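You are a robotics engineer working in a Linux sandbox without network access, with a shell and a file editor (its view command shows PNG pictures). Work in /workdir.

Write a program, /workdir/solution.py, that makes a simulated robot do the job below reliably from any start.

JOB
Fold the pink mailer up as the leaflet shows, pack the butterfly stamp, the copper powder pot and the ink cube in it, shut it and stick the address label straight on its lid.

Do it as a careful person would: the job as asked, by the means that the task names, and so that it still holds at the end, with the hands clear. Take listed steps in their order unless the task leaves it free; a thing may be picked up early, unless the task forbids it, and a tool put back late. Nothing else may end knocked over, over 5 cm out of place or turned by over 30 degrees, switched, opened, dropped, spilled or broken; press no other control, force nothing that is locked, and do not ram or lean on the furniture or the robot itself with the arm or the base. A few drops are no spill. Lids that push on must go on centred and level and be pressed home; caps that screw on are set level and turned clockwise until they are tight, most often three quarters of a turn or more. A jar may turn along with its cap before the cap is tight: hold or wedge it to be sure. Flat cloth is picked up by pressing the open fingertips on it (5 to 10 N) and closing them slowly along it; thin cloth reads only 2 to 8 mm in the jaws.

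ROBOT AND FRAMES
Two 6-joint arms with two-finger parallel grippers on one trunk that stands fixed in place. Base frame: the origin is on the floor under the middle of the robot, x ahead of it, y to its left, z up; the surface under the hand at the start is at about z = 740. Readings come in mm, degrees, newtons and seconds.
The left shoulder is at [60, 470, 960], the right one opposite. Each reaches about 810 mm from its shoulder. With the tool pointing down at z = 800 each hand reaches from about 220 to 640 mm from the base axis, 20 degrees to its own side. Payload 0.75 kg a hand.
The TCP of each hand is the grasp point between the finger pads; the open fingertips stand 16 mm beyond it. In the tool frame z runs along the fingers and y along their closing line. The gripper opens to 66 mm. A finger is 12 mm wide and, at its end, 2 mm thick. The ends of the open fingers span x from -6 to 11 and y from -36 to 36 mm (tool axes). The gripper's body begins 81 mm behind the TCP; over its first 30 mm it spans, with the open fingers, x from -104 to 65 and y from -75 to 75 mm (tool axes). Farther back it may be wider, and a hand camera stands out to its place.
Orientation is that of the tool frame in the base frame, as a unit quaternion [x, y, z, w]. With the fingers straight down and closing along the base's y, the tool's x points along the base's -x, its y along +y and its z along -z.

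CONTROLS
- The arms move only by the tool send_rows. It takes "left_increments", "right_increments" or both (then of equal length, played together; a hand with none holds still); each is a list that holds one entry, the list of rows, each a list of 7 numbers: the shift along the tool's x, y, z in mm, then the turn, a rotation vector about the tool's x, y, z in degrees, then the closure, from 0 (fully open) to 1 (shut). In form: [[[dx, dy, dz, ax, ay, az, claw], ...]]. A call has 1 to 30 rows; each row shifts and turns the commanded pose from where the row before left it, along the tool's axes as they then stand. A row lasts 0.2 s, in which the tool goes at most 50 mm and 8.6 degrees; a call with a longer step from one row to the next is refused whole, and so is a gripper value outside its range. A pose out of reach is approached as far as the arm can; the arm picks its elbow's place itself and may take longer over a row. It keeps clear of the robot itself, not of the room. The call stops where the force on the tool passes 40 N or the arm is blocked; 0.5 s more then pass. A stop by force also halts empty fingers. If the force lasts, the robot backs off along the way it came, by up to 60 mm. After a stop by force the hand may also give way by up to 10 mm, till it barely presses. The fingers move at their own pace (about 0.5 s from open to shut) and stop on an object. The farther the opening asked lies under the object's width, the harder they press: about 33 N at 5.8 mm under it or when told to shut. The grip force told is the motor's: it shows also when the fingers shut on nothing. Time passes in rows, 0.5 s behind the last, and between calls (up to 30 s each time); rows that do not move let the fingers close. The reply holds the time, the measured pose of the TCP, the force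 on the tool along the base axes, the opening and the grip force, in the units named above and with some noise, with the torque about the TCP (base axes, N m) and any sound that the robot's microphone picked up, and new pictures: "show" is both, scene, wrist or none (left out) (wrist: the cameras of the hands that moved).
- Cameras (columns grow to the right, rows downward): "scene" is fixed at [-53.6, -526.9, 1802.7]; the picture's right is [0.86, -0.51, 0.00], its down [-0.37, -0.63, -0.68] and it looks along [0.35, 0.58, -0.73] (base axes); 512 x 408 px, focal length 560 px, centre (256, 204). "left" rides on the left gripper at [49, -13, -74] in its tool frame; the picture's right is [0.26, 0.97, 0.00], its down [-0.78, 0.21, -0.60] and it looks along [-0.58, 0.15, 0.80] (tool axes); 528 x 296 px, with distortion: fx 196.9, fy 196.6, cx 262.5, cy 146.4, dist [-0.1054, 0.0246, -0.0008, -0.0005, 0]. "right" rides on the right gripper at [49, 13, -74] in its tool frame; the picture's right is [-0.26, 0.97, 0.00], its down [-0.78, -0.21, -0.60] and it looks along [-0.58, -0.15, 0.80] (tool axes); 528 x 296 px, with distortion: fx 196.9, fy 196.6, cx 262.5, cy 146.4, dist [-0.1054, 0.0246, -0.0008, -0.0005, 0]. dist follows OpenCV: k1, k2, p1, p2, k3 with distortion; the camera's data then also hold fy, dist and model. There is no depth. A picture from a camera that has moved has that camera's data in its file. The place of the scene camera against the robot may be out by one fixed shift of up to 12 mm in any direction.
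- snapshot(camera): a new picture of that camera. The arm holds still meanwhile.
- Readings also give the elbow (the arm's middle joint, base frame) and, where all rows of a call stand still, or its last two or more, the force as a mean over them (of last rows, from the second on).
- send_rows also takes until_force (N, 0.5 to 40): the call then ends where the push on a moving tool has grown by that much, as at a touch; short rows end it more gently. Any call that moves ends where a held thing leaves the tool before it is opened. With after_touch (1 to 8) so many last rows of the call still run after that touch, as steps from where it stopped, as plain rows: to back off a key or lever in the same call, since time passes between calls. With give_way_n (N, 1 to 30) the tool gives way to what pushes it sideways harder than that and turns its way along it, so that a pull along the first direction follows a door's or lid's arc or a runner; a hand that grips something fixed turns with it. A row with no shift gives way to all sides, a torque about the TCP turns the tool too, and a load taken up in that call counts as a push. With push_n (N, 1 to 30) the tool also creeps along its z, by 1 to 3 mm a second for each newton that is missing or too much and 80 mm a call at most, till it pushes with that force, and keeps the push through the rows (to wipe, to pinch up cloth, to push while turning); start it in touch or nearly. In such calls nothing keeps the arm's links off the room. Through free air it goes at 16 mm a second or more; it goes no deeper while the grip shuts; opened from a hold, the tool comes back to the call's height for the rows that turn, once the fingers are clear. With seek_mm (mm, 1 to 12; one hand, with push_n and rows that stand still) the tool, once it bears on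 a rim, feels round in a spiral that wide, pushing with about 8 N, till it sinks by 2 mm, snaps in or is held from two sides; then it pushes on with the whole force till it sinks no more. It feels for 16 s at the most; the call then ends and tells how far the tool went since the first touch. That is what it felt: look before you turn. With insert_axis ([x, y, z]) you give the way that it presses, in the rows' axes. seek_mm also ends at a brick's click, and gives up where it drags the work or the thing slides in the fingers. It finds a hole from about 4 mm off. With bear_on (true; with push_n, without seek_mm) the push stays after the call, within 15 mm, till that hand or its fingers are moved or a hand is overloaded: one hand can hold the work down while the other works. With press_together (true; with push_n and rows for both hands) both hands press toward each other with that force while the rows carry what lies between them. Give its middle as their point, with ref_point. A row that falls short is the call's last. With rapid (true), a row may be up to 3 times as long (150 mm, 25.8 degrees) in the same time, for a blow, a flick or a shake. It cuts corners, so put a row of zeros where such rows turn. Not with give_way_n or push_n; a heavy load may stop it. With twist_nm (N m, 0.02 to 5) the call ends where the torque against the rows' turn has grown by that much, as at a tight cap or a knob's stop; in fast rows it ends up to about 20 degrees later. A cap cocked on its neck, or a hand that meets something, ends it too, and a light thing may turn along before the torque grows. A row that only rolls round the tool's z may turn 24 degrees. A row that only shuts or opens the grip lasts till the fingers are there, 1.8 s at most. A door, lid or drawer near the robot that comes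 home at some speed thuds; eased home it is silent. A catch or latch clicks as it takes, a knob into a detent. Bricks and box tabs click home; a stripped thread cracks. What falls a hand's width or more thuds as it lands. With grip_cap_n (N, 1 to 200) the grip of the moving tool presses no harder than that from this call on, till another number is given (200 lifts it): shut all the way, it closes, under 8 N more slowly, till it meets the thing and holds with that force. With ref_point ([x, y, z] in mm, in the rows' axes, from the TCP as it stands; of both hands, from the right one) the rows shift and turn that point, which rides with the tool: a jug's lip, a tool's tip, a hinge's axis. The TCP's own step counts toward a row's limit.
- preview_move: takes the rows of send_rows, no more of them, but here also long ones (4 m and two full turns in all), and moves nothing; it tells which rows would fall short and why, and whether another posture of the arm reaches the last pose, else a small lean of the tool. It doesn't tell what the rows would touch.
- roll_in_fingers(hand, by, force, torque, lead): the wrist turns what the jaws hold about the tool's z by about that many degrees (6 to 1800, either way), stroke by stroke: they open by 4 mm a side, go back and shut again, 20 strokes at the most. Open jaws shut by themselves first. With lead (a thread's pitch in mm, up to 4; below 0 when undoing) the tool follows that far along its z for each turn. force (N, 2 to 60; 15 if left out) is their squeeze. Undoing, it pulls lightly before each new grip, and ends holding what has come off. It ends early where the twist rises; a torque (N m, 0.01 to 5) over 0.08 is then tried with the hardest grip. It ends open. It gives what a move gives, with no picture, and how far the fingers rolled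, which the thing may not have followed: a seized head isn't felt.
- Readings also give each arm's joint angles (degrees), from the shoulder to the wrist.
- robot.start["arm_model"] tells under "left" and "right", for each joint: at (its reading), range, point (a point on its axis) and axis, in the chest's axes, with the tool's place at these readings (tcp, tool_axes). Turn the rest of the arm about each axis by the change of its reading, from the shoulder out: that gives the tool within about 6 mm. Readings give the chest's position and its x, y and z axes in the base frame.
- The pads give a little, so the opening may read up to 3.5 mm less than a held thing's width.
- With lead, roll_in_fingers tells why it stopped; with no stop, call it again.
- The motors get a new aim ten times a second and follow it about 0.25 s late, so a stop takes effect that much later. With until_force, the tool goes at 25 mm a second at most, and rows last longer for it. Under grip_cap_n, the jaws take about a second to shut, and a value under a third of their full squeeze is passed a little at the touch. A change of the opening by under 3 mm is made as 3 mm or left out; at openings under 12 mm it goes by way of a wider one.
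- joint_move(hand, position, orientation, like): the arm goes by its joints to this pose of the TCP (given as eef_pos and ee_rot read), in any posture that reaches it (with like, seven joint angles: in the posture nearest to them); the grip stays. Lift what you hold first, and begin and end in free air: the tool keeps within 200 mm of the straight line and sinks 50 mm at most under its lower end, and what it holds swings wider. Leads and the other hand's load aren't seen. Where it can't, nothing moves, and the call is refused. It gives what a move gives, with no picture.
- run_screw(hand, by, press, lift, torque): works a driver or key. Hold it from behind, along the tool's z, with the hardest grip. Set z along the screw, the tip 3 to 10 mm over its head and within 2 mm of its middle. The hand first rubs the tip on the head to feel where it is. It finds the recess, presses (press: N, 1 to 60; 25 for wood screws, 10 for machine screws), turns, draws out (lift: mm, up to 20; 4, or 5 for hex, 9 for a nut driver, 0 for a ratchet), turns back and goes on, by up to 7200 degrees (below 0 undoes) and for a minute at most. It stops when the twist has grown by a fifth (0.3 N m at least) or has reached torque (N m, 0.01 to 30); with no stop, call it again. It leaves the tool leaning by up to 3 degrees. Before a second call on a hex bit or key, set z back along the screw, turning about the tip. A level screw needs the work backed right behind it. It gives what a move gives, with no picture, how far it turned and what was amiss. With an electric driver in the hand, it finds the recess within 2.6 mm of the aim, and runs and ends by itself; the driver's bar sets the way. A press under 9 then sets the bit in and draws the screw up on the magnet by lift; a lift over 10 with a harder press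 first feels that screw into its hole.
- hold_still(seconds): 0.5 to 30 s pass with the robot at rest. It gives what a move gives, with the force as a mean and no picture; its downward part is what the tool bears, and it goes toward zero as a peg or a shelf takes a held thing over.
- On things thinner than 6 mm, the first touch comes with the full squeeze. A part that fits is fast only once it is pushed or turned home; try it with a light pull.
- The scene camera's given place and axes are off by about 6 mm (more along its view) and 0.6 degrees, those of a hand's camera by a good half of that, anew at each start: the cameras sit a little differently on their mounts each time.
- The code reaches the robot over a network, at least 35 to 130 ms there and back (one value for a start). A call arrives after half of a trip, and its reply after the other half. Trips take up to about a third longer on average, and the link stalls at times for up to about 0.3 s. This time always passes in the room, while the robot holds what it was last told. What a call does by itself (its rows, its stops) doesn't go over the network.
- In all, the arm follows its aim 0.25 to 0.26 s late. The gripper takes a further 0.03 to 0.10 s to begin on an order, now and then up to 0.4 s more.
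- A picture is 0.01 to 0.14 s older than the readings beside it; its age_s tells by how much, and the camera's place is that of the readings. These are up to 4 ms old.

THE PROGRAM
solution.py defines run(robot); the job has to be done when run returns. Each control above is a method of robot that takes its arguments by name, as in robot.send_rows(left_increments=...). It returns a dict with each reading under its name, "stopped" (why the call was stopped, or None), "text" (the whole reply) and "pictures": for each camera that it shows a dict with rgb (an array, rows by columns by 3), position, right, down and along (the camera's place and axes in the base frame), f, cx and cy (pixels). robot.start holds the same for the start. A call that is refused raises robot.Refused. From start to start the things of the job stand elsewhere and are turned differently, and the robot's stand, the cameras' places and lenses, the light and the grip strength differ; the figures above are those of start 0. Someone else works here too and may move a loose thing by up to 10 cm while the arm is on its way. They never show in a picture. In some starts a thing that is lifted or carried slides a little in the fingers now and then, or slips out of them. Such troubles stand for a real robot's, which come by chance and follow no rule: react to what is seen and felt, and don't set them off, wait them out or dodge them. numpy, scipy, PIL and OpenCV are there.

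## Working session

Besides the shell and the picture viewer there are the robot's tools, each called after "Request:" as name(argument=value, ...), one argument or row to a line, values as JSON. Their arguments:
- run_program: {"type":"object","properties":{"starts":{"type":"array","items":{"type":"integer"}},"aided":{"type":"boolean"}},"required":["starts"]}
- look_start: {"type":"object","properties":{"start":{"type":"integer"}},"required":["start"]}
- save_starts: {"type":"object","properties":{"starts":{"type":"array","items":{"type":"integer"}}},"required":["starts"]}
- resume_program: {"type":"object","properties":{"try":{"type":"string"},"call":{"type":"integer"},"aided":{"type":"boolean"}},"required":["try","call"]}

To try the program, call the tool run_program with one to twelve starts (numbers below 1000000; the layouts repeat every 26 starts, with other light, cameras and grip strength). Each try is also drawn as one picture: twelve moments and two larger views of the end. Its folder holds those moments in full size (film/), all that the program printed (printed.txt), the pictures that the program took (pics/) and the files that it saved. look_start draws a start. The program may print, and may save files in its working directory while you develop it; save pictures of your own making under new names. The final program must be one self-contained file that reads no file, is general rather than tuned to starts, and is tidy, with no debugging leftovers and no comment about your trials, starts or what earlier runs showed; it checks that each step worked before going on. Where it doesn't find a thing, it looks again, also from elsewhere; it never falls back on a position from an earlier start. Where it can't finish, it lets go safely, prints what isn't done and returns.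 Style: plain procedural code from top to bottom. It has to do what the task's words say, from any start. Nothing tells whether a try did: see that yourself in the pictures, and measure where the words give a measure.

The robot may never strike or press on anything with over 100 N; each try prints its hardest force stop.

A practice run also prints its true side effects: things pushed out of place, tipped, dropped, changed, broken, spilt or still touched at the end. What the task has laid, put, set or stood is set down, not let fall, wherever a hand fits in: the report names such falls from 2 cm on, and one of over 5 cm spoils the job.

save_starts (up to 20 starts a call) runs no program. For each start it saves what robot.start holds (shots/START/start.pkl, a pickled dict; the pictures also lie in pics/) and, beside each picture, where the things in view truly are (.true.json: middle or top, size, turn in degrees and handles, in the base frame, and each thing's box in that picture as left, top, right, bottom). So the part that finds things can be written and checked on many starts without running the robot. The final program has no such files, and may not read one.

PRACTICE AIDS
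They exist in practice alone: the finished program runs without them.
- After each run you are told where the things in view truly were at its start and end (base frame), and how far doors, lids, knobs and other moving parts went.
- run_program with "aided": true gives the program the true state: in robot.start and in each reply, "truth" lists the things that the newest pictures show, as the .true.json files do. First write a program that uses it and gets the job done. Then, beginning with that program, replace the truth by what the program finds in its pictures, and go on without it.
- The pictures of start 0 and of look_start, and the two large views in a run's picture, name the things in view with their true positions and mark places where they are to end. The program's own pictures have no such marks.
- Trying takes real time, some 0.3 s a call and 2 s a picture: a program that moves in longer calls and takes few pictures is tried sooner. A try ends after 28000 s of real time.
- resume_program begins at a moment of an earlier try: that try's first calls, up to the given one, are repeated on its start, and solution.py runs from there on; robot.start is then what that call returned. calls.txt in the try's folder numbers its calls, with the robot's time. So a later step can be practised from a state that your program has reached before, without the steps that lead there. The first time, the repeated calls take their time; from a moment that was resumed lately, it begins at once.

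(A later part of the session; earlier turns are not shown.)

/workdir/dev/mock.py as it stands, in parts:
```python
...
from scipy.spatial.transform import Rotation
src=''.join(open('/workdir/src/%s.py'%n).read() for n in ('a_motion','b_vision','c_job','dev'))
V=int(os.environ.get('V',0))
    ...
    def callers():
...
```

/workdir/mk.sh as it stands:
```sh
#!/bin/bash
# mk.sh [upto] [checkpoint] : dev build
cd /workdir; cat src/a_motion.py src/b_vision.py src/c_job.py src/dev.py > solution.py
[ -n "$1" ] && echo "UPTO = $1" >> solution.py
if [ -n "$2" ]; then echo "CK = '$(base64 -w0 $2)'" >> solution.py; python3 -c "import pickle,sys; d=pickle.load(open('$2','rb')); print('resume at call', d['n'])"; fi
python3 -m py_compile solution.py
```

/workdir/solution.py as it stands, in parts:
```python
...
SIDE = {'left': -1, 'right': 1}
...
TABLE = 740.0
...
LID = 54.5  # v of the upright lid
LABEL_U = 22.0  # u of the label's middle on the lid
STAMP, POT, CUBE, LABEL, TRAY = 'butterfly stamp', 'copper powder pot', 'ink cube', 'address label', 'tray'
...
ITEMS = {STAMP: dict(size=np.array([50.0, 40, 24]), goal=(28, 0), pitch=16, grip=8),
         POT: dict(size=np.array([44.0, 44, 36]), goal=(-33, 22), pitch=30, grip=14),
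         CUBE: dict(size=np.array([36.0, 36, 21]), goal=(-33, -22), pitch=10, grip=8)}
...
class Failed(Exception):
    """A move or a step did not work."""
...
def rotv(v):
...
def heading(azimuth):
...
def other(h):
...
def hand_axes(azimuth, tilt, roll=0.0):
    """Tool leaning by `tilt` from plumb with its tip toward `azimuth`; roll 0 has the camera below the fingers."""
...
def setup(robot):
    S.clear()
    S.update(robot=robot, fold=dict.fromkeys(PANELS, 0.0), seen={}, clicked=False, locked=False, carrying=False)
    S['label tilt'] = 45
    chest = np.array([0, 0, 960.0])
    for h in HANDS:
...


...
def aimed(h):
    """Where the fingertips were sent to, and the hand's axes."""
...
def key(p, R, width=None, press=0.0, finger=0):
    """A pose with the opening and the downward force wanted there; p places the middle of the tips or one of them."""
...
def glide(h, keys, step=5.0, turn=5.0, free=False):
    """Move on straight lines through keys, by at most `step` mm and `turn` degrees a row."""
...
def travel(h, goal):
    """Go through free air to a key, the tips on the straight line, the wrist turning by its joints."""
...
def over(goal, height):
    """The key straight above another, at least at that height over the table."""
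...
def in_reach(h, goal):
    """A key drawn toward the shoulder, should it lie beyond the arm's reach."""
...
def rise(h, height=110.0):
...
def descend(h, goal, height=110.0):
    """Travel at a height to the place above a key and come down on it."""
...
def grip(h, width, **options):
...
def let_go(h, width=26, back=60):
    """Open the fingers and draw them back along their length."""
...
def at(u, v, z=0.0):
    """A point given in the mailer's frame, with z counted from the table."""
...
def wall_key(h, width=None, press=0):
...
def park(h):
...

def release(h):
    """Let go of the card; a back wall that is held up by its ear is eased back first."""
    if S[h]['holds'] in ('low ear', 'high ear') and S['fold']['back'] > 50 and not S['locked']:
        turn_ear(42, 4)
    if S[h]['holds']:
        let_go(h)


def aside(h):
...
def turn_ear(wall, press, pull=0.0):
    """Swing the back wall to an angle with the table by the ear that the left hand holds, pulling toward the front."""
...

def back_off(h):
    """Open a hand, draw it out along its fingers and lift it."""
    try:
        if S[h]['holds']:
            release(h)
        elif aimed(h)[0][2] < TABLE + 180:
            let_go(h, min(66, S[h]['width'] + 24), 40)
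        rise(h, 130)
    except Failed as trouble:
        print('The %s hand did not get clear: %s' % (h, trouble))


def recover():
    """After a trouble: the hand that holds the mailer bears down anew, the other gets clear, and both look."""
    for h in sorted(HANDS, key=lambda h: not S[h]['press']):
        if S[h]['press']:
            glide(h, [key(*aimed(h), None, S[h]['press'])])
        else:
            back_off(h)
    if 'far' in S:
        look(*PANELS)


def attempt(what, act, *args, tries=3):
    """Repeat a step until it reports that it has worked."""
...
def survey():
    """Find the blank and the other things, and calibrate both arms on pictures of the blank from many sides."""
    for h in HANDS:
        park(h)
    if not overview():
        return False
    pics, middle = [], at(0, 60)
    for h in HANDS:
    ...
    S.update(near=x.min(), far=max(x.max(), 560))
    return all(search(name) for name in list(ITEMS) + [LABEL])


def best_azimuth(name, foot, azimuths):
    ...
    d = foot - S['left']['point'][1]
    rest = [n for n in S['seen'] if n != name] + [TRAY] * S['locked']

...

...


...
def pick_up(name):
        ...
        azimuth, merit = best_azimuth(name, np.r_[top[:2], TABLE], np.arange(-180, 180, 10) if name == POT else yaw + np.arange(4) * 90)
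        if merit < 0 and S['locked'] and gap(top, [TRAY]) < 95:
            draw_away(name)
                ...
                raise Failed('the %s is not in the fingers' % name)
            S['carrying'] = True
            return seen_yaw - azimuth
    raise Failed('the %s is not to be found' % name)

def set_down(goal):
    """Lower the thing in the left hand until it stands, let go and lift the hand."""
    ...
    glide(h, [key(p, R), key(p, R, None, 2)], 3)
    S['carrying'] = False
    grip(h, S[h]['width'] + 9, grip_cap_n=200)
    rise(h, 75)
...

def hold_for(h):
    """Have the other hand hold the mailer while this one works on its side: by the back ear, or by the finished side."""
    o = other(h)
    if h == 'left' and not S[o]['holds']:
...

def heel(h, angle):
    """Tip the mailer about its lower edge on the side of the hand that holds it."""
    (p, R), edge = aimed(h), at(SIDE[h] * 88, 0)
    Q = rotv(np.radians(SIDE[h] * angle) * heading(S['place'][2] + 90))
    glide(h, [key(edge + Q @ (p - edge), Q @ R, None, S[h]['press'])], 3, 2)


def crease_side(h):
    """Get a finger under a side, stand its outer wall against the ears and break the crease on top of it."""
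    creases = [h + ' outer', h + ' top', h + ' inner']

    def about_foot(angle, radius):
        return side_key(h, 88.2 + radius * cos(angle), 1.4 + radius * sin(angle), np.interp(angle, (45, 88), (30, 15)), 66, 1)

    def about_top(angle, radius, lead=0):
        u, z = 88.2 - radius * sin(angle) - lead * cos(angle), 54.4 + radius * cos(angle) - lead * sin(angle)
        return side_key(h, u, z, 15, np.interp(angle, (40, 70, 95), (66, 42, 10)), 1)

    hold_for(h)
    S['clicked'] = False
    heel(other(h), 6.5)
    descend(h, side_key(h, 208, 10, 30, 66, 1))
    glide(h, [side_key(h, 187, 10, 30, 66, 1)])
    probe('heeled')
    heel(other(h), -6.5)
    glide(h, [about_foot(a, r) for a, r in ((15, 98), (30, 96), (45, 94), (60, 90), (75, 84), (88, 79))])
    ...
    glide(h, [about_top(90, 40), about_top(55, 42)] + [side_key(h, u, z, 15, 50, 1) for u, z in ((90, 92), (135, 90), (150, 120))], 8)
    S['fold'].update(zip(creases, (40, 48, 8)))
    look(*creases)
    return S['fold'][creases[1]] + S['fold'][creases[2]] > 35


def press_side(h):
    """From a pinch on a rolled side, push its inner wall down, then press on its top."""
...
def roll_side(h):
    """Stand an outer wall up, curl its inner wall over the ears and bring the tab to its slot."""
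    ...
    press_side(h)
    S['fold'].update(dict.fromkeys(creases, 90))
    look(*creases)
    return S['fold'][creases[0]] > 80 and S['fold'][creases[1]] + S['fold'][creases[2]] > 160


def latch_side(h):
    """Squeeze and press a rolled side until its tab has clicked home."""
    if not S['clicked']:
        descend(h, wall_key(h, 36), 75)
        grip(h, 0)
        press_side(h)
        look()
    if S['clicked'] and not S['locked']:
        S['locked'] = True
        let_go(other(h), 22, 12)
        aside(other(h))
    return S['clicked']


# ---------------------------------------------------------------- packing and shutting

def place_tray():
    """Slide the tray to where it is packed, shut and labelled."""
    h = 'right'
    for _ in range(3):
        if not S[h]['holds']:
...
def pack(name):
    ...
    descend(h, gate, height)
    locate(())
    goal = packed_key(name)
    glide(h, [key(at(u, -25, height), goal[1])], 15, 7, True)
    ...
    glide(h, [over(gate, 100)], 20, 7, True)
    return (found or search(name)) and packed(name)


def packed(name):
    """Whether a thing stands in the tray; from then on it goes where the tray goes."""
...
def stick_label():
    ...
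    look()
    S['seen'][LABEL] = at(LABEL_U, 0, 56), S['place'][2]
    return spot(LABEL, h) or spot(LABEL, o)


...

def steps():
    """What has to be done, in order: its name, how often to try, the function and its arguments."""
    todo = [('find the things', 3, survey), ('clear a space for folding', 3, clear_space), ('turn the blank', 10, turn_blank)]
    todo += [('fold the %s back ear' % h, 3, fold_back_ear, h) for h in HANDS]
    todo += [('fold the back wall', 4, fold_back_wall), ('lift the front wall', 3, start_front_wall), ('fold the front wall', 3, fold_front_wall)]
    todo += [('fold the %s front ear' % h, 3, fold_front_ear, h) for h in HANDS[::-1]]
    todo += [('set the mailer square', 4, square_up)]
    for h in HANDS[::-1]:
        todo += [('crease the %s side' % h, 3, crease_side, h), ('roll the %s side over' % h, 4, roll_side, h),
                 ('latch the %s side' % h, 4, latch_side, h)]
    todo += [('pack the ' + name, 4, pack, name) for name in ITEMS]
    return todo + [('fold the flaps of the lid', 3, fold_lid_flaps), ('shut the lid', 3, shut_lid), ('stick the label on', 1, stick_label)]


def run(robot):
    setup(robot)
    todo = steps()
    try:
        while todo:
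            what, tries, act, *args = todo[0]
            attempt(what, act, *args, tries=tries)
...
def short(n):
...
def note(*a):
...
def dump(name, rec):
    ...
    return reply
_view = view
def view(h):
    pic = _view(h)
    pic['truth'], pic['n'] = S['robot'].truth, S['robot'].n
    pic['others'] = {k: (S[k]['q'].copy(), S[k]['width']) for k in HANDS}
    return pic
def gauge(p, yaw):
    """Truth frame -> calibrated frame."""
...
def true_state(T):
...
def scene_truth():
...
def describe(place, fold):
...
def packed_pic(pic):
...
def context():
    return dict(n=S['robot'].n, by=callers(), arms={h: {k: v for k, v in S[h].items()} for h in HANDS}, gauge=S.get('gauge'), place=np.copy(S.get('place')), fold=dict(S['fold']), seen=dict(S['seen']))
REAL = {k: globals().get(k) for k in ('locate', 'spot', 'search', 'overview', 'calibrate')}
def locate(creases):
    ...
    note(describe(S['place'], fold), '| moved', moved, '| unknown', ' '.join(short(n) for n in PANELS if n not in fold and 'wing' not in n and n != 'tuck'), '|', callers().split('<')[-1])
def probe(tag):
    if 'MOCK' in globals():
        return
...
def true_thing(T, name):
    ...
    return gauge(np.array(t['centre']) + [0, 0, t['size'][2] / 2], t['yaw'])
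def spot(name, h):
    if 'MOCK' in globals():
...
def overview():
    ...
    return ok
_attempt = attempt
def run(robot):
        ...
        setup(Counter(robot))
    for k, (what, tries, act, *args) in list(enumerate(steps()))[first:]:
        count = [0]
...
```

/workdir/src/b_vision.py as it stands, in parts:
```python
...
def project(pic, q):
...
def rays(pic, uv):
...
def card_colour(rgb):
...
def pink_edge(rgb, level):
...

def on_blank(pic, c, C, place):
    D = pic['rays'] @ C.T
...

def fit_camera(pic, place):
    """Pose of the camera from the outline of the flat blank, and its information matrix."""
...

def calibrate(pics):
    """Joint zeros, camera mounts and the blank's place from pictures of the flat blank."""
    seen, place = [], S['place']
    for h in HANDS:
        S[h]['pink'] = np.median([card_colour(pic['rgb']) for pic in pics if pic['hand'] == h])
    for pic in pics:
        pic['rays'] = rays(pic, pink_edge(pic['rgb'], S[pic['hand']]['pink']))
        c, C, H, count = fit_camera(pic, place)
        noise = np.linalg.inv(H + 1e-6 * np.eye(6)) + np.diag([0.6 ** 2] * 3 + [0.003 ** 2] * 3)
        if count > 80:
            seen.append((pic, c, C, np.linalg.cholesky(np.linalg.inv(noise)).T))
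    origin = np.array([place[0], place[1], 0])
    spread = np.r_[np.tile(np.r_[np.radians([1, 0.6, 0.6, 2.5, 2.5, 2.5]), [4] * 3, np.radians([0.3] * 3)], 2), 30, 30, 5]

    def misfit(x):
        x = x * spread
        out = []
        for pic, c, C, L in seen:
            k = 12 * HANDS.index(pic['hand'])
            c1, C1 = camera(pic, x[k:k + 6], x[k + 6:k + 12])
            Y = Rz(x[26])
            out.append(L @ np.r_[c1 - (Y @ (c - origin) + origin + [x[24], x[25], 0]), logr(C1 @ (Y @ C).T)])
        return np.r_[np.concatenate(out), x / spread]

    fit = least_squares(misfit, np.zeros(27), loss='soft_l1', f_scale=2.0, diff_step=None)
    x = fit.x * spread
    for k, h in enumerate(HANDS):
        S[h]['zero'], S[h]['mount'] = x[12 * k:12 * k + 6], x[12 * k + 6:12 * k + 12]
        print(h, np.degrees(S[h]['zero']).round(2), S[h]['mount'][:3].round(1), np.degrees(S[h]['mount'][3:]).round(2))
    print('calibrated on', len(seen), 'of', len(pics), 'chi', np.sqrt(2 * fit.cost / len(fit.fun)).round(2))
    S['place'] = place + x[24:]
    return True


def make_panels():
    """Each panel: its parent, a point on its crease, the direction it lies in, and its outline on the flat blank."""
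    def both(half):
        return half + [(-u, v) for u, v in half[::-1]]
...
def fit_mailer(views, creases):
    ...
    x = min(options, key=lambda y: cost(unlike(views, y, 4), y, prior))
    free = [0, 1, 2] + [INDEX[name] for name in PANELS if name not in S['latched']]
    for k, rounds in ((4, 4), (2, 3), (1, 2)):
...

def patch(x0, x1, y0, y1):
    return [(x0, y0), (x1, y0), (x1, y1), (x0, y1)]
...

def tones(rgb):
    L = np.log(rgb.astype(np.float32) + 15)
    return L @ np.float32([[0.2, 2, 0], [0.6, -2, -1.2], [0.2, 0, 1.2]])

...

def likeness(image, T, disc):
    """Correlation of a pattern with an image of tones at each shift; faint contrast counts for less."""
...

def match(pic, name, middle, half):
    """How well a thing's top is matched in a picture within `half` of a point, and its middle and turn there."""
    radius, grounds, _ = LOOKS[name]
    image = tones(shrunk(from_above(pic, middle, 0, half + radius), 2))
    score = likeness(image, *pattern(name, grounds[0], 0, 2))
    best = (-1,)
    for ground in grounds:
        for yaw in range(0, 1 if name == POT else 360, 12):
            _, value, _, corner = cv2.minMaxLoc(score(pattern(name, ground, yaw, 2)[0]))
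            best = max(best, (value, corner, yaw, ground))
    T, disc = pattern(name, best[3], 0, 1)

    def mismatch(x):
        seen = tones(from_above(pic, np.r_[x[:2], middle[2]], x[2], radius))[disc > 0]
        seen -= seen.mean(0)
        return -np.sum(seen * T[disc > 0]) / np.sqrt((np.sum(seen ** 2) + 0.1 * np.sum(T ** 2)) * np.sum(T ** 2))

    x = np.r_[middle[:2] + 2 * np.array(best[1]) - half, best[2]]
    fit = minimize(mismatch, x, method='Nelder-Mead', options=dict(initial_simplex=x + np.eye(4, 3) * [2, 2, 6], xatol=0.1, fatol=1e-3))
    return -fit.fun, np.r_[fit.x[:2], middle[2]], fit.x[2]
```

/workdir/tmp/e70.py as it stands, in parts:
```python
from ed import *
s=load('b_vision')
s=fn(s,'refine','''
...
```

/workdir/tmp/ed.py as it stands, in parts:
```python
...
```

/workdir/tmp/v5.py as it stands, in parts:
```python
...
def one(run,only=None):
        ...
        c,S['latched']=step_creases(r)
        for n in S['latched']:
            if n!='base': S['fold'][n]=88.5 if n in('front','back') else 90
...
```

View /workdir/tmp/m.png

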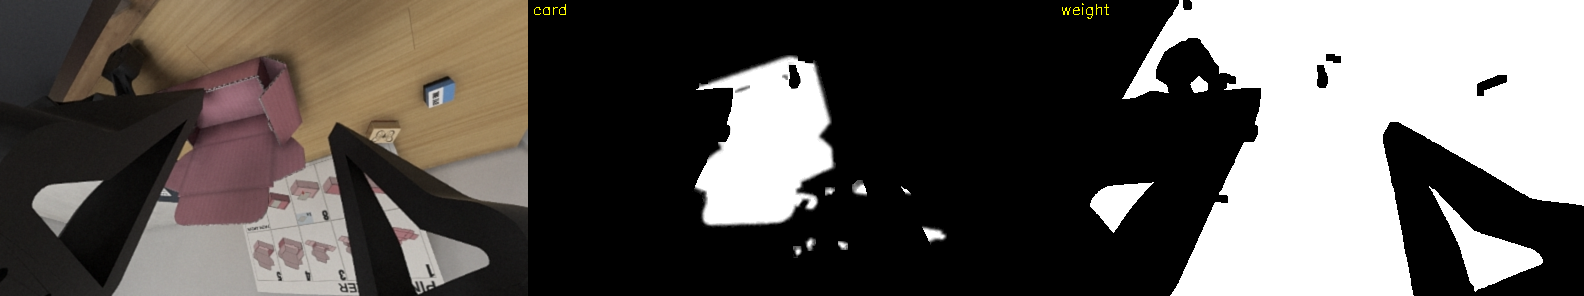

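```bash
cd /workdir/tmp && cat > e71.py <<'EOF'
from ed import *
s=load('b_vision')
s=rep(s,"free = [0, 1, 2] + [INDEX[name] for name in PANELS if name not in S['latched']]",
        "free = [0, 1, 2] + [INDEX[name] for name in PANELS if name in creases or name not in S['latched'] + ['base']]")
# move calibrate and its helpers behind locate
import re
def cut(s,name):
    i=s.index('\ndef %s('%name)+1; j=re.compile(r'^\S',re.M).search(s,s.index('\n',i)+1).start()
    return s[:i]+s[j:], s[i:j]
s,ob=cut(s,'on_blank'); s,fc=cut(s,'fit_camera'); s,_=cut(s,'calibrate')
new='''def find_blank():
    """Find the flat blank anywhere in front of the robot."""
    pics = [view(h) for h in HANDS]
    for pic in pics:
        S[pic['hand']]['pink'] = card_colour(pic['rgb'])
    views, prior = [read_card(pic) for pic in pics], believed()
    x = scan(views, prior[0], prior, 0, np.mgrid[240:561:40, -200:241:40, -180:180:20].reshape(3, -1).T)
    x = fit_place(views, x, prior, 40)
    S['place'] = np.r_[x[:2], wrap(x[2])]
    return confirmed(views, x) > 0.6


'''+ob+fc+'''def calibrate(pics):
    """Joint zeros, camera mounts and the blank's place from pictures of the flat blank."""
    seen, prior = [], believed()
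    for h in HANDS:
        S[h]['pink'] = np.median([card_colour(pic['rgb']) for pic in pics if pic['hand'] == h])
    for pic in pics:
        place = fit_place([read_card(pic)], prior[0], prior, 60)[:3]
        pic['rays'] = rays(pic, pink_edge(pic['rgb'], S[pic['hand']]['pink']))
        c, C, H, count = fit_camera(pic, place)
        noise = np.linalg.inv(H + 1e-6 * np.eye(6)) + np.diag([0.6 ** 2] * 3 + [0.003 ** 2] * 3)
        if count > 80:
            seen.append((pic, c - np.r_[place[:2], 0], C, place[2], np.linalg.cholesky(np.linalg.inv(noise)).T))
    if any(sum(pic['hand'] == h for pic, *_ in seen) < 4 for h in HANDS):
        return False
    spread = np.r_[np.tile(np.r_[np.radians([1, 0.6, 0.6, 2.5, 2.5, 2.5]), [4] * 3, np.radians([0.3] * 3)], 2), 40, 40, 8]

    def misfit(x):
        x, out = x * spread, [x]
        place = S['place'] + x[24:]
        for pic, c, C, yaw, L in seen:
            k, Y = 12 * HANDS.index(pic['hand']), Rz(place[2] - yaw)
            c1, C1 = camera(pic, x[k:k + 6], x[k + 6:k + 12])
            out.append(L @ np.r_[c1 - Y @ c - np.r_[place[:2], 0], logr(C1 @ (Y @ C).T)])
        return np.concatenate(out)

    fit = least_squares(misfit, np.zeros(27), loss='soft_l1', f_scale=2.0)
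    S['chi'] = np.sqrt(2 * fit.cost / len(fit.fun)), len(seen)
    if fit.cost > 2 * len(fit.fun):
        return False
    x = fit.x * spread
    for k, h in enumerate(HANDS):
        S[h]['zero'], S[h]['mount'] = x[12 * k:12 * k + 6], x[12 * k + 6:12 * k + 12]
    S['place'] += x[24:]
    return True


'''
s=rep(s,"def patch(",new+"def patch(")
s=fn(s,'likeness','''
def likeness(product, variance, T):
    """The correlation of a pattern with an image; faint contrast counts for less."""
    return product / np.sqrt((np.maximum(variance, 0) + 0.1 * np.sum(T ** 2)) * np.sum(T ** 2))


def in_sight(pic, middle, half):
    """Which points of a level grid, 2 mm fine, a picture shows from steeply above."""
    c, C = camera(pic)
    D = middle - c + np.pad(np.mgrid[-half:half + 1:2, -half:half + 1:2].T, ((0, 0), (0, 0), (0, 1)))
    uv = project(pic, D @ C)
    return (np.hypot(D[..., 0], D[..., 1]) < -1.4 * D[..., 2]) & (uv > 10).all(-1) & (uv < np.array(pic['rgb'].shape[1::-1]) - 10).all(-1)
''')
s=fn(s,'match','''
def match(pic, name, middle, half):
    """How well a thing's top is matched in a picture within `half` of a point, and its middle and turn there."""
    radius, grounds, _ = LOOKS[name]
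    image, shown = tones(shrunk(from_above(pic, middle, 0, half + radius), 2)), in_sight(pic, middle, half)
    disc = pattern(name, grounds[0], 0, 2)[1]
    total = sum(cv2.matchTemplate(image[..., i], disc, cv2.TM_CCORR) ** 2 for i in range(3))
    variance = cv2.matchTemplate((image ** 2).sum(-1), disc, cv2.TM_CCORR) - total / disc.sum()
    options = []
    for ground in grounds:
        for yaw in range(0, 1 if name == POT else 360, 12):
            T = pattern(name, ground, yaw, 2)[0]
            _, value, _, corner = cv2.minMaxLoc(shown * likeness(cv2.matchTemplate(image, T, cv2.TM_CCORR), variance, T))
            options.append((value, corner, yaw, ground))
    value, corner, yaw, ground = max(options)
    T, disc = pattern(name, ground, 0, 1)

    def mismatch(x):
        seen = tones(from_above(pic, np.r_[x[:2], middle[2]], x[2], radius))[disc > 0]
        return -likeness(np.sum(seen * T[disc > 0]), np.sum((seen - seen.mean(0)) ** 2), T)

    x = np.r_[middle[:2] + 2 * np.array(corner) - half, yaw]
    fit = minimize(mismatch, x, method='Nelder-Mead', options=dict(initial_simplex=x + np.eye(4, 3) * [2, 2, 6], xatol=0.1, fatol=1e-3))
    return min(-fit.fun, value + 0.2), np.r_[fit.x[:2], middle[2]], fit.x[2]


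def spot(name, h, top=None):
    """Look for a thing round a point, by default where it was last seen."""
    score, *seen = match(view(h), name, S['seen'][name][0] if top is None else top, 110)
    if score > SURE[name]:
        S['seen'][name] = tuple(seen)
    return score > SURE[name]
''')
s=rep(s,"\n\ndef tones(","SURE = {STAMP: 0.45, POT: 0.58, CUBE: 0.5, LABEL: 0.68}\n\n\ndef tones(")
save('b_vision',s)
EOF
python3 e71.py; grep -n "SURE = " -B3 ../src/b_vision.py | cut -c1-80; cat v10.py | head -40; python3 - <<'EOF'
import json,glob
for k in range(26):
    T={}
    for f in glob.glob(f'/workdir/shots/{k}/pics/*.true.json'):
        for t in json.load(open(f))['things']: T[t['name']]=t
    t=T.get('address label'); print(k,t and (t['centre'],t['size']),end='; ')
EOF
```

```text
366-         CUBE: (26, (WOOD, SHADE), [((190, 186, 176), patch(-18, 18, -3, 18)
367-         LABEL: (58, ((60, 62, 66), (215, 145, 160)), [((225, 225, 222), pat
368-                                                     ((195, 195, 193), patch
369:SURE = {STAMP: 0.45, POT: 0.58, CUBE: 0.5, LABEL: 0.68}
import os; os.environ['OMP_NUM_THREADS']=os.environ['OPENBLAS_NUM_THREADS']='1'
from vlib import *
cv2.setNumThreads(1)
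for run in [r for r in RUNS if any(r.startswith(a) for a in sys.argv[1:])]:
    s=''
    for r in load_run(run):
        if r['kind']=='spot' and r['name'] in r['T']:
            enter(r); n=r['name']; top,yaw=true_thing(r['T'],n); t=time.time()
            sc,p,y=match(r['pics'][0],n,np.r_[r['seen'][n][0][:2],top[2]],130)
            s+=' %s %.2f/%.1f/%.0f'%(n.split()[-1][0],sc,np.linalg.norm(p-top),0 if n==POT else wrap(y-yaw))
    if s: print(run[:3],run[9:],s,'t%.1f'%(time.time()-t))
0 ([466.0, -140.0, 815.0], [70.0, 90.0, 0.0]); 1 ([432.0, -408.0, 815.0], [70.0, 90.0, 0.0]); 2 ([344.0, -286.0, 815.0], [70.0, 90.0, 0.0]); 3 ([561.0, -263.0, 815.0], [70.0, 90.0, 0.0]); 4 ([425.0, -275.0, 815.0], [70.0, 90.0, 0.0]); 5 ([443.0, -284.0, 815.0], [70.0, 90.0, 0.0]); 6 ([393.0, -330.0, 815.0], [70.0, 90.0, 0.0]); 7 ([497.0, -285.0, 815.0], [70.0, 90.0, 0.0]); 8 ([441.0, -305.0, 815.0], [70.0, 90.0, 0.0]); 9 ([463.0, -254.0, 815.0], [70.0, 90.0, 0.0]); 10 ([407.0, -310.0, 815.0], [70.0, 90.0, 0.0]); 11 ([486.0, -287.0, 815.0], [70.0, 90.0, 0.0]); 12 ([594.0, -343.0, 815.0], [70.0, 90.0, 0.0]); 13 ([472.0, -217.0, 815.0], [70.0, 90.0, 0.0]); 14 ([514.0, -321.0, 815.0], [70.0, 90.0, 0.0]); 15 ([346.0, -294.0, 815.0], [70.0, 90.0, 0.0]); 16 ([413.0, -360.0, 815.0], [70.0, 90.0, 0.0]); 17 ([403.0, -245.0, 815.0], [70.0, 90.0, 0.0]); 18 ([376.0, -312.0, 815.0], [70.0, 90.0, 0.0]); 19 ([429.0, -179.0, 815.0], [70.0, 90.0, 0.0]); 20 ([414.0, -374.0, 815.0], [70.0, 90.0, 0.0]); 21 ([509.0, -224.0, 815.0], [70.0, 90.0, 0.0]); 22 ([361.0, -252.0, 815.0], [70.0, 90.0, 0.0]); 23 ([508.0, -315.0, 815.0], [70.0, 90.0, 0.0]); 24 ([497.0, -205.0, 815.0], [70.0, 90.0, 0.0]); 25 ([551.0, -149.0, 815.0], [70.0, 90.0, 0.0]); 
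```

```bash
cd /workdir/tmp && cat > e72.py <<'EOF'
from ed import *
import re
s=load('a_motion')
s=rep(s,"""    S.update(robot=robot, fold=dict.fromkeys(PANELS, 0.0), seen={}, clicked=False, locked=False, carrying=False)
    S['label tilt'] = 45
""","""    S.update(robot=robot, place=np.array([370.0, 0, -90]), fold=dict.fromkeys(PANELS, 0.0), creases=[], latched=[], heel=0,
             clicked=False, seen={}, carrying=None)
    S['label tilt'] = 45
""")
save('a_motion',s)

s=load('c_job')
s=s.replace("[TRAY] * S['locked']","[TRAY] * bool(S['latched'])").replace("S['locked']:","S['latched']:").replace("and S['locked'] and","and S['latched'] and")
s=fn(s,'release','''
def release(h):
    """Let go of the card; a back wall that is held up by its ear is eased back first."""
    if S[h]['holds'] in ('low ear', 'high ear') and S['fold']['back'] > 50 and not S['latched']:
        turn_ear(42, 4)
    if S[h]['holds']:
        let_go(h)
''')
s=fn(s,'aside','''
def aside(h, height=200):
    """Take a hand to its place beside the mailer, from where its camera sees it."""
    release(h)
    goal, (p, R) = in_reach(h, key(at(0, 0, height) - [80, SIDE[h] * 150, 0], hand_axes(SIDE[h] * 60, 15), 66)), aimed(h)
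    if np.linalg.norm(p - goal[0]) + 100 * np.linalg.norm(R - goal[1]) > 40:
        rise(h, 90)
        travel(h, goal)
''')
s=fn(s,'look','''
def look():
    """Measure the mailer anew, the free hands standing aside; again from elsewhere if it is not where it was."""
    hands = [h for h in HANDS if not S[h]['press']]
    for height in (200, 280, 200, 245):
        before = at(0, 0)
        for h in hands:
            aside(h, height)
        if locate(hands) and np.linalg.norm(at(0, 0) - before) < 40:
            return
    raise Failed('the mailer is not to be seen')


def inspect(name, h, top):
    """Look for a thing from close above a point."""
    rise(h, top[2] - TABLE + 125)
    travel(h, in_reach(h, key(top + [-20, 0, 125], hand_axes(0, 0), 66)))
    return spot(name, h, top)


def search(*names):
    """Look for things from high over the table, strip by strip, and make sure of each from close by."""
    h, missing = 'right' if LABEL in names else 'left', list(names)
    park(other(h))
    for y in -SIDE[h] * np.array([300, 130, 470, -30]):
        pics = []
        for x, tilt in ((300, 0), (330, 20), (440, 20)):
            rise(h, 230)
            travel(h, in_reach(h, key([x, y, TABLE + 250], hand_axes(0, tilt), 66)))
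            pics.append(view(h))
        for name in list(missing):
            middle = np.array([450, y, TABLE + (FEEDER if name == LABEL else ITEMS[name]['size'][2])])
            found = sorted((match(pic, name, middle, 270) for pic in pics), key=lambda option: -option[0])
            if any(score > SURE[name] - 0.12 and inspect(name, h, top) for score, top, _ in found):
                missing.remove(name)
        if not missing:
            break
    park(h)
    return not missing
''')
s=fn(s,'back_off','''
def back_off(h):
    """Put back what a hand carries, open it, draw it out along its fingers and lift it."""
    try:
        if h == 'left' and S['carrying'] and S[h]['width'] > 28:
            descend(h, over(S['carrying'], 75), 75)
            set_down(S['carrying'])
        elif S[h]['holds']:
            release(h)
        elif aimed(h)[0][2] < TABLE + 180:
            let_go(h, min(66, S[h]['width'] + 24), 40)
        rise(h, 130)
    except Failed as trouble:
        print('The %s hand did not get clear: %s' % (h, trouble))
''')
s=fn(s,'recover','''
def recover():
    """After a trouble: the hand that holds the mailer bears down anew, the other gets clear, and both look."""
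    for h in sorted(HANDS, key=lambda h: not S[h]['press']):
        if S[h]['press'] and not S[other(h)]['press']:
            heel(h, 0)
        else:
            back_off(h)
    S.update(carrying=None, heel=0)
    if 'far' in S:
        look()
''')
s=rep(s,"""    if not overview():
        return False
""","""    for h in HANDS:
        aside(h, 250)
    if not find_blank():
        return False
    for h in HANDS:
        park(h)
""")
s=rep(s,"Find the blank and the other things, and calibrate both arms on pictures of the blank from many sides.","Find the blank, and calibrate both arms on pictures of it from many sides.")
s=rep(s,"    return all(search(name) for name in list(ITEMS) + [LABEL])\n","    return True\n")
s=rep(s,"            S['carrying'] = True\n","            S['carrying'] = goal\n")
s=rep(s,"    S['carrying'] = False\n","    S['carrying'] = None\n")
s=re.sub(r"look\((?!\))[^\n]*\)\n","look()\n",s)
s=fn(s,'heel','''
def heel(h, angle):
    """Have the mailer tipped by an angle about its lower edge on the side of the hand that holds it."""
    (p, R), edge = aimed(h), at(SIDE[h] * 88, 0)
    Q = rotv(np.radians(SIDE[h] * (angle - S['heel'])) * heading(S['place'][2] + 90))
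    S['heel'] = angle
    glide(h, [key(edge + Q @ (p - edge), Q @ R, None, S[h]['press'])], 3, 2)


def side_creases(h):
    return [h + ' outer', h + ' top', h + ' inner']


def side_angles(h):
    """How far a side's outer wall stands up, and how far its inner wall is curled over."""
    outer, top, inner = [S['fold'][name] for name in side_creases(h)]
    return outer, top + inner


def rolled(h):
    return side_angles(h)[0] > 80 and side_angles(h)[1] > 150
''')
s=rep(s,"heel(other(h), -6.5)","heel(other(h), 0)")
s=rep(s,'''    creases = [h + ' outer', h + ' top', h + ' inner']

    def about_foot''','''    def about_foot''')
s=rep(s,"""    S['fold'].update(zip(creases, (40, 48, 8)))
    look()
    return S['fold'][creases[1]] + S['fold'][creases[2]] > 35
""","""    S['fold'].update(zip(side_creases(h), (40, 48, 16)))
    look()
    return side_angles(h)[1] > 35
""")
s=rep(s,"""    creases = [h + ' outer', h + ' top', h + ' inner']
    hold_for(h)
    outer, top, inner = [S['fold'][name] for name in creases]
    if top + inner < 80:""","""    hold_for(h)
    outer, curl = side_angles(h)
    if curl < 85:""")
s=rep(s,"""    S['fold'].update(dict.fromkeys(creases, 90))
    look()
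    return S['fold'][creases[0]] > 80 and S['fold'][creases[1]] + S['fold'][creases[2]] > 160
""","""    S['fold'].update(dict.fromkeys(side_creases(h), 90))
    look()
    return rolled(h)
""")
s=fn(s,'latch_side','''
def latch_side(h):
    """Squeeze and press a rolled side until its tab has clicked home."""
    if not rolled(h) and not roll_side(h):
        return False
    if not S['clicked']:
        descend(h, wall_key(h, 36), 75)
        grip(h, 0)
        press_side(h)
        look()
    if not (S['clicked'] and rolled(h)):
        return False
    fixed = dict.fromkeys(side_creases(h), 90) | {'base': 0, 'front': 88.5, 'back': 88.5, h + ' front ear': 88, h + ' back ear': 88}
    S['fold'].update(fixed)
    S['latched'] += list(fixed)
    if h == 'right':
        let_go('left', 22, 12)
        aside('left')
    return True
''')
s=rep(s,"    locate(())\n","    locate(['right'])\n")
s=rep(s,"    return (found or search(name)) and packed(name)\n","    if not found:\n        search(name)\n    return packed(name)\n")
s=fn(s,'steps','''
def steps():
    """What has to be done, in order: its name, how often to try, the creases that it moves, the function and its arguments."""
    todo = [('find the blank', 4, [], survey), ('find the things to pack', 2, [], search, *ITEMS), ('find the label', 2, [], search, LABEL),
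            ('clear a space for folding', 3, [], clear_space), ('turn the blank', 10, [], turn_blank)]
    todo += [('fold the %s back ear' % h, 3, [h + ' back ear'], fold_back_ear, h) for h in HANDS]
    todo += [('fold the back wall', 4, ['back'], fold_back_wall),
             ('lift the front wall', 3, ['base', 'back', 'front'], start_front_wall),
             ('fold the front wall', 3, ['back', 'front', 'left front ear', 'right front ear'], fold_front_wall)]
    todo += [('fold the %s front ear' % h, 3, ['back', 'front', h + ' front ear'], fold_front_ear, h) for h in HANDS[::-1]]
    todo += [('set the mailer square', 4, ['base', 'back', 'front'], square_up)]
    for h in HANDS[::-1]:
        creases = side_creases(h) + ['back'] * (h == 'right')
        todo += [('crease the %s side' % h, 3, creases, crease_side, h), ('roll the %s side over' % h, 4, creases, roll_side, h),
                 ('latch the %s side' % h, 4, creases, latch_side, h)]
    todo += [('pack the ' + name, 4, [], pack, name) for name in ITEMS]
    return todo + [('fold the flaps of the lid', 3, ['lid', 'tuck', 'left wing', 'right wing'], fold_lid_flaps),
                   ('shut the lid', 3, ['lid', 'tuck'], shut_lid), ('stick the label on', 1, [], stick_label)]
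''')
s=rep(s,"what, tries, act, *args = todo[0]","what, tries, S['creases'], act, *args = todo[0]")
s=rep(s,"""    S['seen'][LABEL] = at(LABEL_U, 0, 56), S['place'][2]
    return spot(LABEL, h) or spot(LABEL, o)
""","""    park(o)
    found = inspect(LABEL, h, at(LABEL_U, 0, 56))
    park(h)
    return found and abs(wrap(S['seen'][LABEL][1] - S['place'][2])) < 6
""")
save('c_job',s)
s=load('a_motion')
s=rep(s,"LABEL_U = 22.0","FEEDER = 75.0  # height of the label in its feeder\nLABEL_U = 22.0")
save('a_motion',s)

s=load('dev')
a=s.index("REAL = {"); b=s.index("def probe(tag)")
s=s[:a]+'''REAL = {k: globals().get(k) for k in ('locate', 'spot', 'match', 'find_blank', 'calibrate', 'confirmed')}
LAST = {}
def confirmed(views, x):
    LAST['hit'] = REAL['confirmed'](views, x)
    return LAST['hit']
def locate(hands):
    if 'MOCK' in globals():
        S['fold']['back'] = max(S['fold']['back'], 36 * (S['fold']['back'] > 31))
        return True
    PICS.clear()
    ctx, before = context(), S['place'].copy()
    ok = REAL['locate'](hands)
    pics = list(PICS)
    T = {}
    for p in pics:
        T.update(p['truth'])
    if T and any(n not in true_state(T)[1] for n in ['base'] + S['creases']):
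        T = dict(scene_truth(), **T)
    place, fold = true_state(T)
    dump('data.pkl', dict(ctx, kind='locate', creases=tuple(S['creases']), latched=list(S['latched']), pics=[packed_pic(p) for p in pics], T=T))
    err = (S['place'] - place) if place is not None else None
    note(describe(S['place'], fold or S['fold']), '| moved', (S['place'] - before).round(), 'err', err if err is None else np.r_[err[:2].round(), wrap(err[2])],
         *['%s~%.0f' % (short(n), S['fold'][n]) for n in S['creases'] if n not in fold or abs(fold[n] - S['fold'][n]) > 5],
         '' if LAST['hit'] > 0.8 else 'HIT %.2f' % LAST['hit'], '|', callers().split('<')[-1])
    return ok
'''+s[b:]
a=s.index("def spot(name, h)"); b=s.index("_attempt = attempt")
s=s[:a]+'''def match(pic, name, middle, half):
    if 'MOCK' in globals():
        return (1,) + S['seen'].get(name, true_thing(S['first'], name))
    out = REAL['match'](pic, name, middle, half)
    dump('data.pkl', dict(context(), kind='match', name=name, middle=middle, half=half, out=out, pics=[packed_pic(pic)], T=pic['truth']))
    text = ''
    if name in pic['truth']:
        top, yaw = true_thing(pic['truth'], name)
        text = 'err %s %.0f tilt %.0f' % ((out[1] - top).round(), 0 if name == POT else wrap(out[2] - yaw), pic['truth'][name]['tilt'])
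    note('match', name.split()[-1], half, '%.2f' % out[0], out[1].round(), '%.0f' % out[2], text, 'in box', ((out[1] - at(0, 0)) @ Rz(S['place'][2])).round(), '%.1f' % wrap(out[2] - S['place'][2]))
    return out
def find_blank():
    T = {t['name']: t for t in S['robot'].start.get('truth', [])}
    S.pop('gauge', None)
    if 'MOCK' in globals():
        S['first'], S['place'] = T, true_state(T)[0]
        return True
    PICS.clear()
    ok = REAL['find_blank']()
    for p in PICS:
        T.update(p['truth'])
    dump('data.pkl', dict(context(), kind='overview', pics=[packed_pic(p) for p in PICS], T=T))
    S['first'] = T
    note('blank', S['place'], 'true', true_state(T)[0], 'hit %.2f' % LAST['hit'])
    return ok
def calibrate(pics):
    if 'MOCK' in globals():
        return True
    T = pics[-1]['truth'] if 'pink mailer' in pics[-1]['truth'] else S['first']
    dump('data.pkl', dict(context(), kind='survey', pics=[packed_pic(p) for p in pics], T=T))
    true = true_state(T)[0]
    ok = REAL['calibrate'](pics)
    if true is not None:
        S['gauge'] = true, S['place'].copy()
    note('gauge', None if true is None else S['place'] - true, 'chi', S.get('chi'), ok)
    return ok
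'''+s[b:]
s=rep(s,"""    pic['others'] = {k: (S[k]['q'].copy(), S[k]['width']) for k in HANDS}
""","""    pic['others'] = {k: (S[k]['q'].copy(), S[k]['width']) for k in HANDS}
    PICS.append(pic)
""")
s=rep(s,"_view = view\n","_view, PICS = view, []\n")
s=rep(s,"for k, (what, tries, act, *args) in","for k, (what, tries, S['creases'], act, *args) in")
s=rep(s,"""def probe(tag):
    if 'MOCK' in globals():""","""def probe(tag):
    if 'MOCK' in globals() or 'gauge' not in S:""")
save('dev',s)
EOF
python3 e72.py && cd .. && grep -n "locked\|overview\|creases\b" src/*.py | grep -v "^src/b_\|^src/dev" | cut -c1-150; ./mk.sh && python3 -m pyflakes solution.py 2>/dev/null | head; python3 -V; python3 dev/mock.py 0 12
```

```text
src/a_motion.py:175:    S.update(robot=robot, place=np.array([370.0, 0, -90]), fold=dict.fromkeys(PANELS, 0.0), creases=[], latched=[], heel=0,
src/c_job.py:689:def side_creases(h):
src/c_job.py:695:    outer, top, inner = [S['fold'][name] for name in side_creases(h)]
src/c_job.py:727:    S['fold'].update(zip(side_creases(h), (40, 48, 16)))
src/c_job.py:777:    S['fold'].update(dict.fromkeys(side_creases(h), 90))
src/c_job.py:793:    fixed = dict.fromkeys(side_creases(h), 90) | {'base': 0, 'front': 88.5, 'back': 88.5, h + ' front ear': 88, h + ' back ear': 88}
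src/c_job.py:979:    """What has to be done, in order: its name, how often to try, the creases that it moves, the function and its arguments."""
src/c_job.py:989:        creases = side_creases(h) + ['back'] * (h == 'right')
src/c_job.py:990:        todo += [('crease the %s side' % h, 3, creases, crease_side, h), ('roll the %s side over' % h, 4, creases, roll_side, h),
src/c_job.py:991:                 ('latch the %s side' % h, 4, creases, latch_side, h)]
src/c_job.py:1002:            what, tries, S['creases'], act, *args = todo[0]
Python 3.13.15
 0 L(325,115|16) R(325,115|16) B(325,115|15) F(390,120|9) F(390,120|9) Rear(395,130|15) Lear(385,110|5) Rside(400,140|13) Lside(355,-15|11) tray(385,45|1) 
   !! FAILED step 24 could not stick the label on at call 458: [385.  45. -90.] F=88 B=88 lid=90 tuck=90 Lfe=88 Lbe=88 Lout=90 Ltop=90 Lin=90 Lwing=100 Rfe= calls 428 t 1093
      fold_front_ear l jump -32, crease_side r other 0, crease_side l other 3, stick_label r q6 0, stick_label r stand 3
12 L(385,-30|22) R(385,-30|22) B(370,55|10) F(395,45|14) F(395,45|14) Rear(395,45|15) Lear(395,45|15) Rside(395,45|13) Lside(405,-55|14) tray(405,5|14) 
   !! FAILED step 24 could not stick the label on at call 458: [405.   5. -90.] F=88 B=88 lid=90 tuck=90 Lfe=88 Lbe=88 Lout=90 Ltop=90 Lin=90 Lwing=100 Rfe= calls 428 t 1099
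      crease_side r other 0, crease_side l other 3
```

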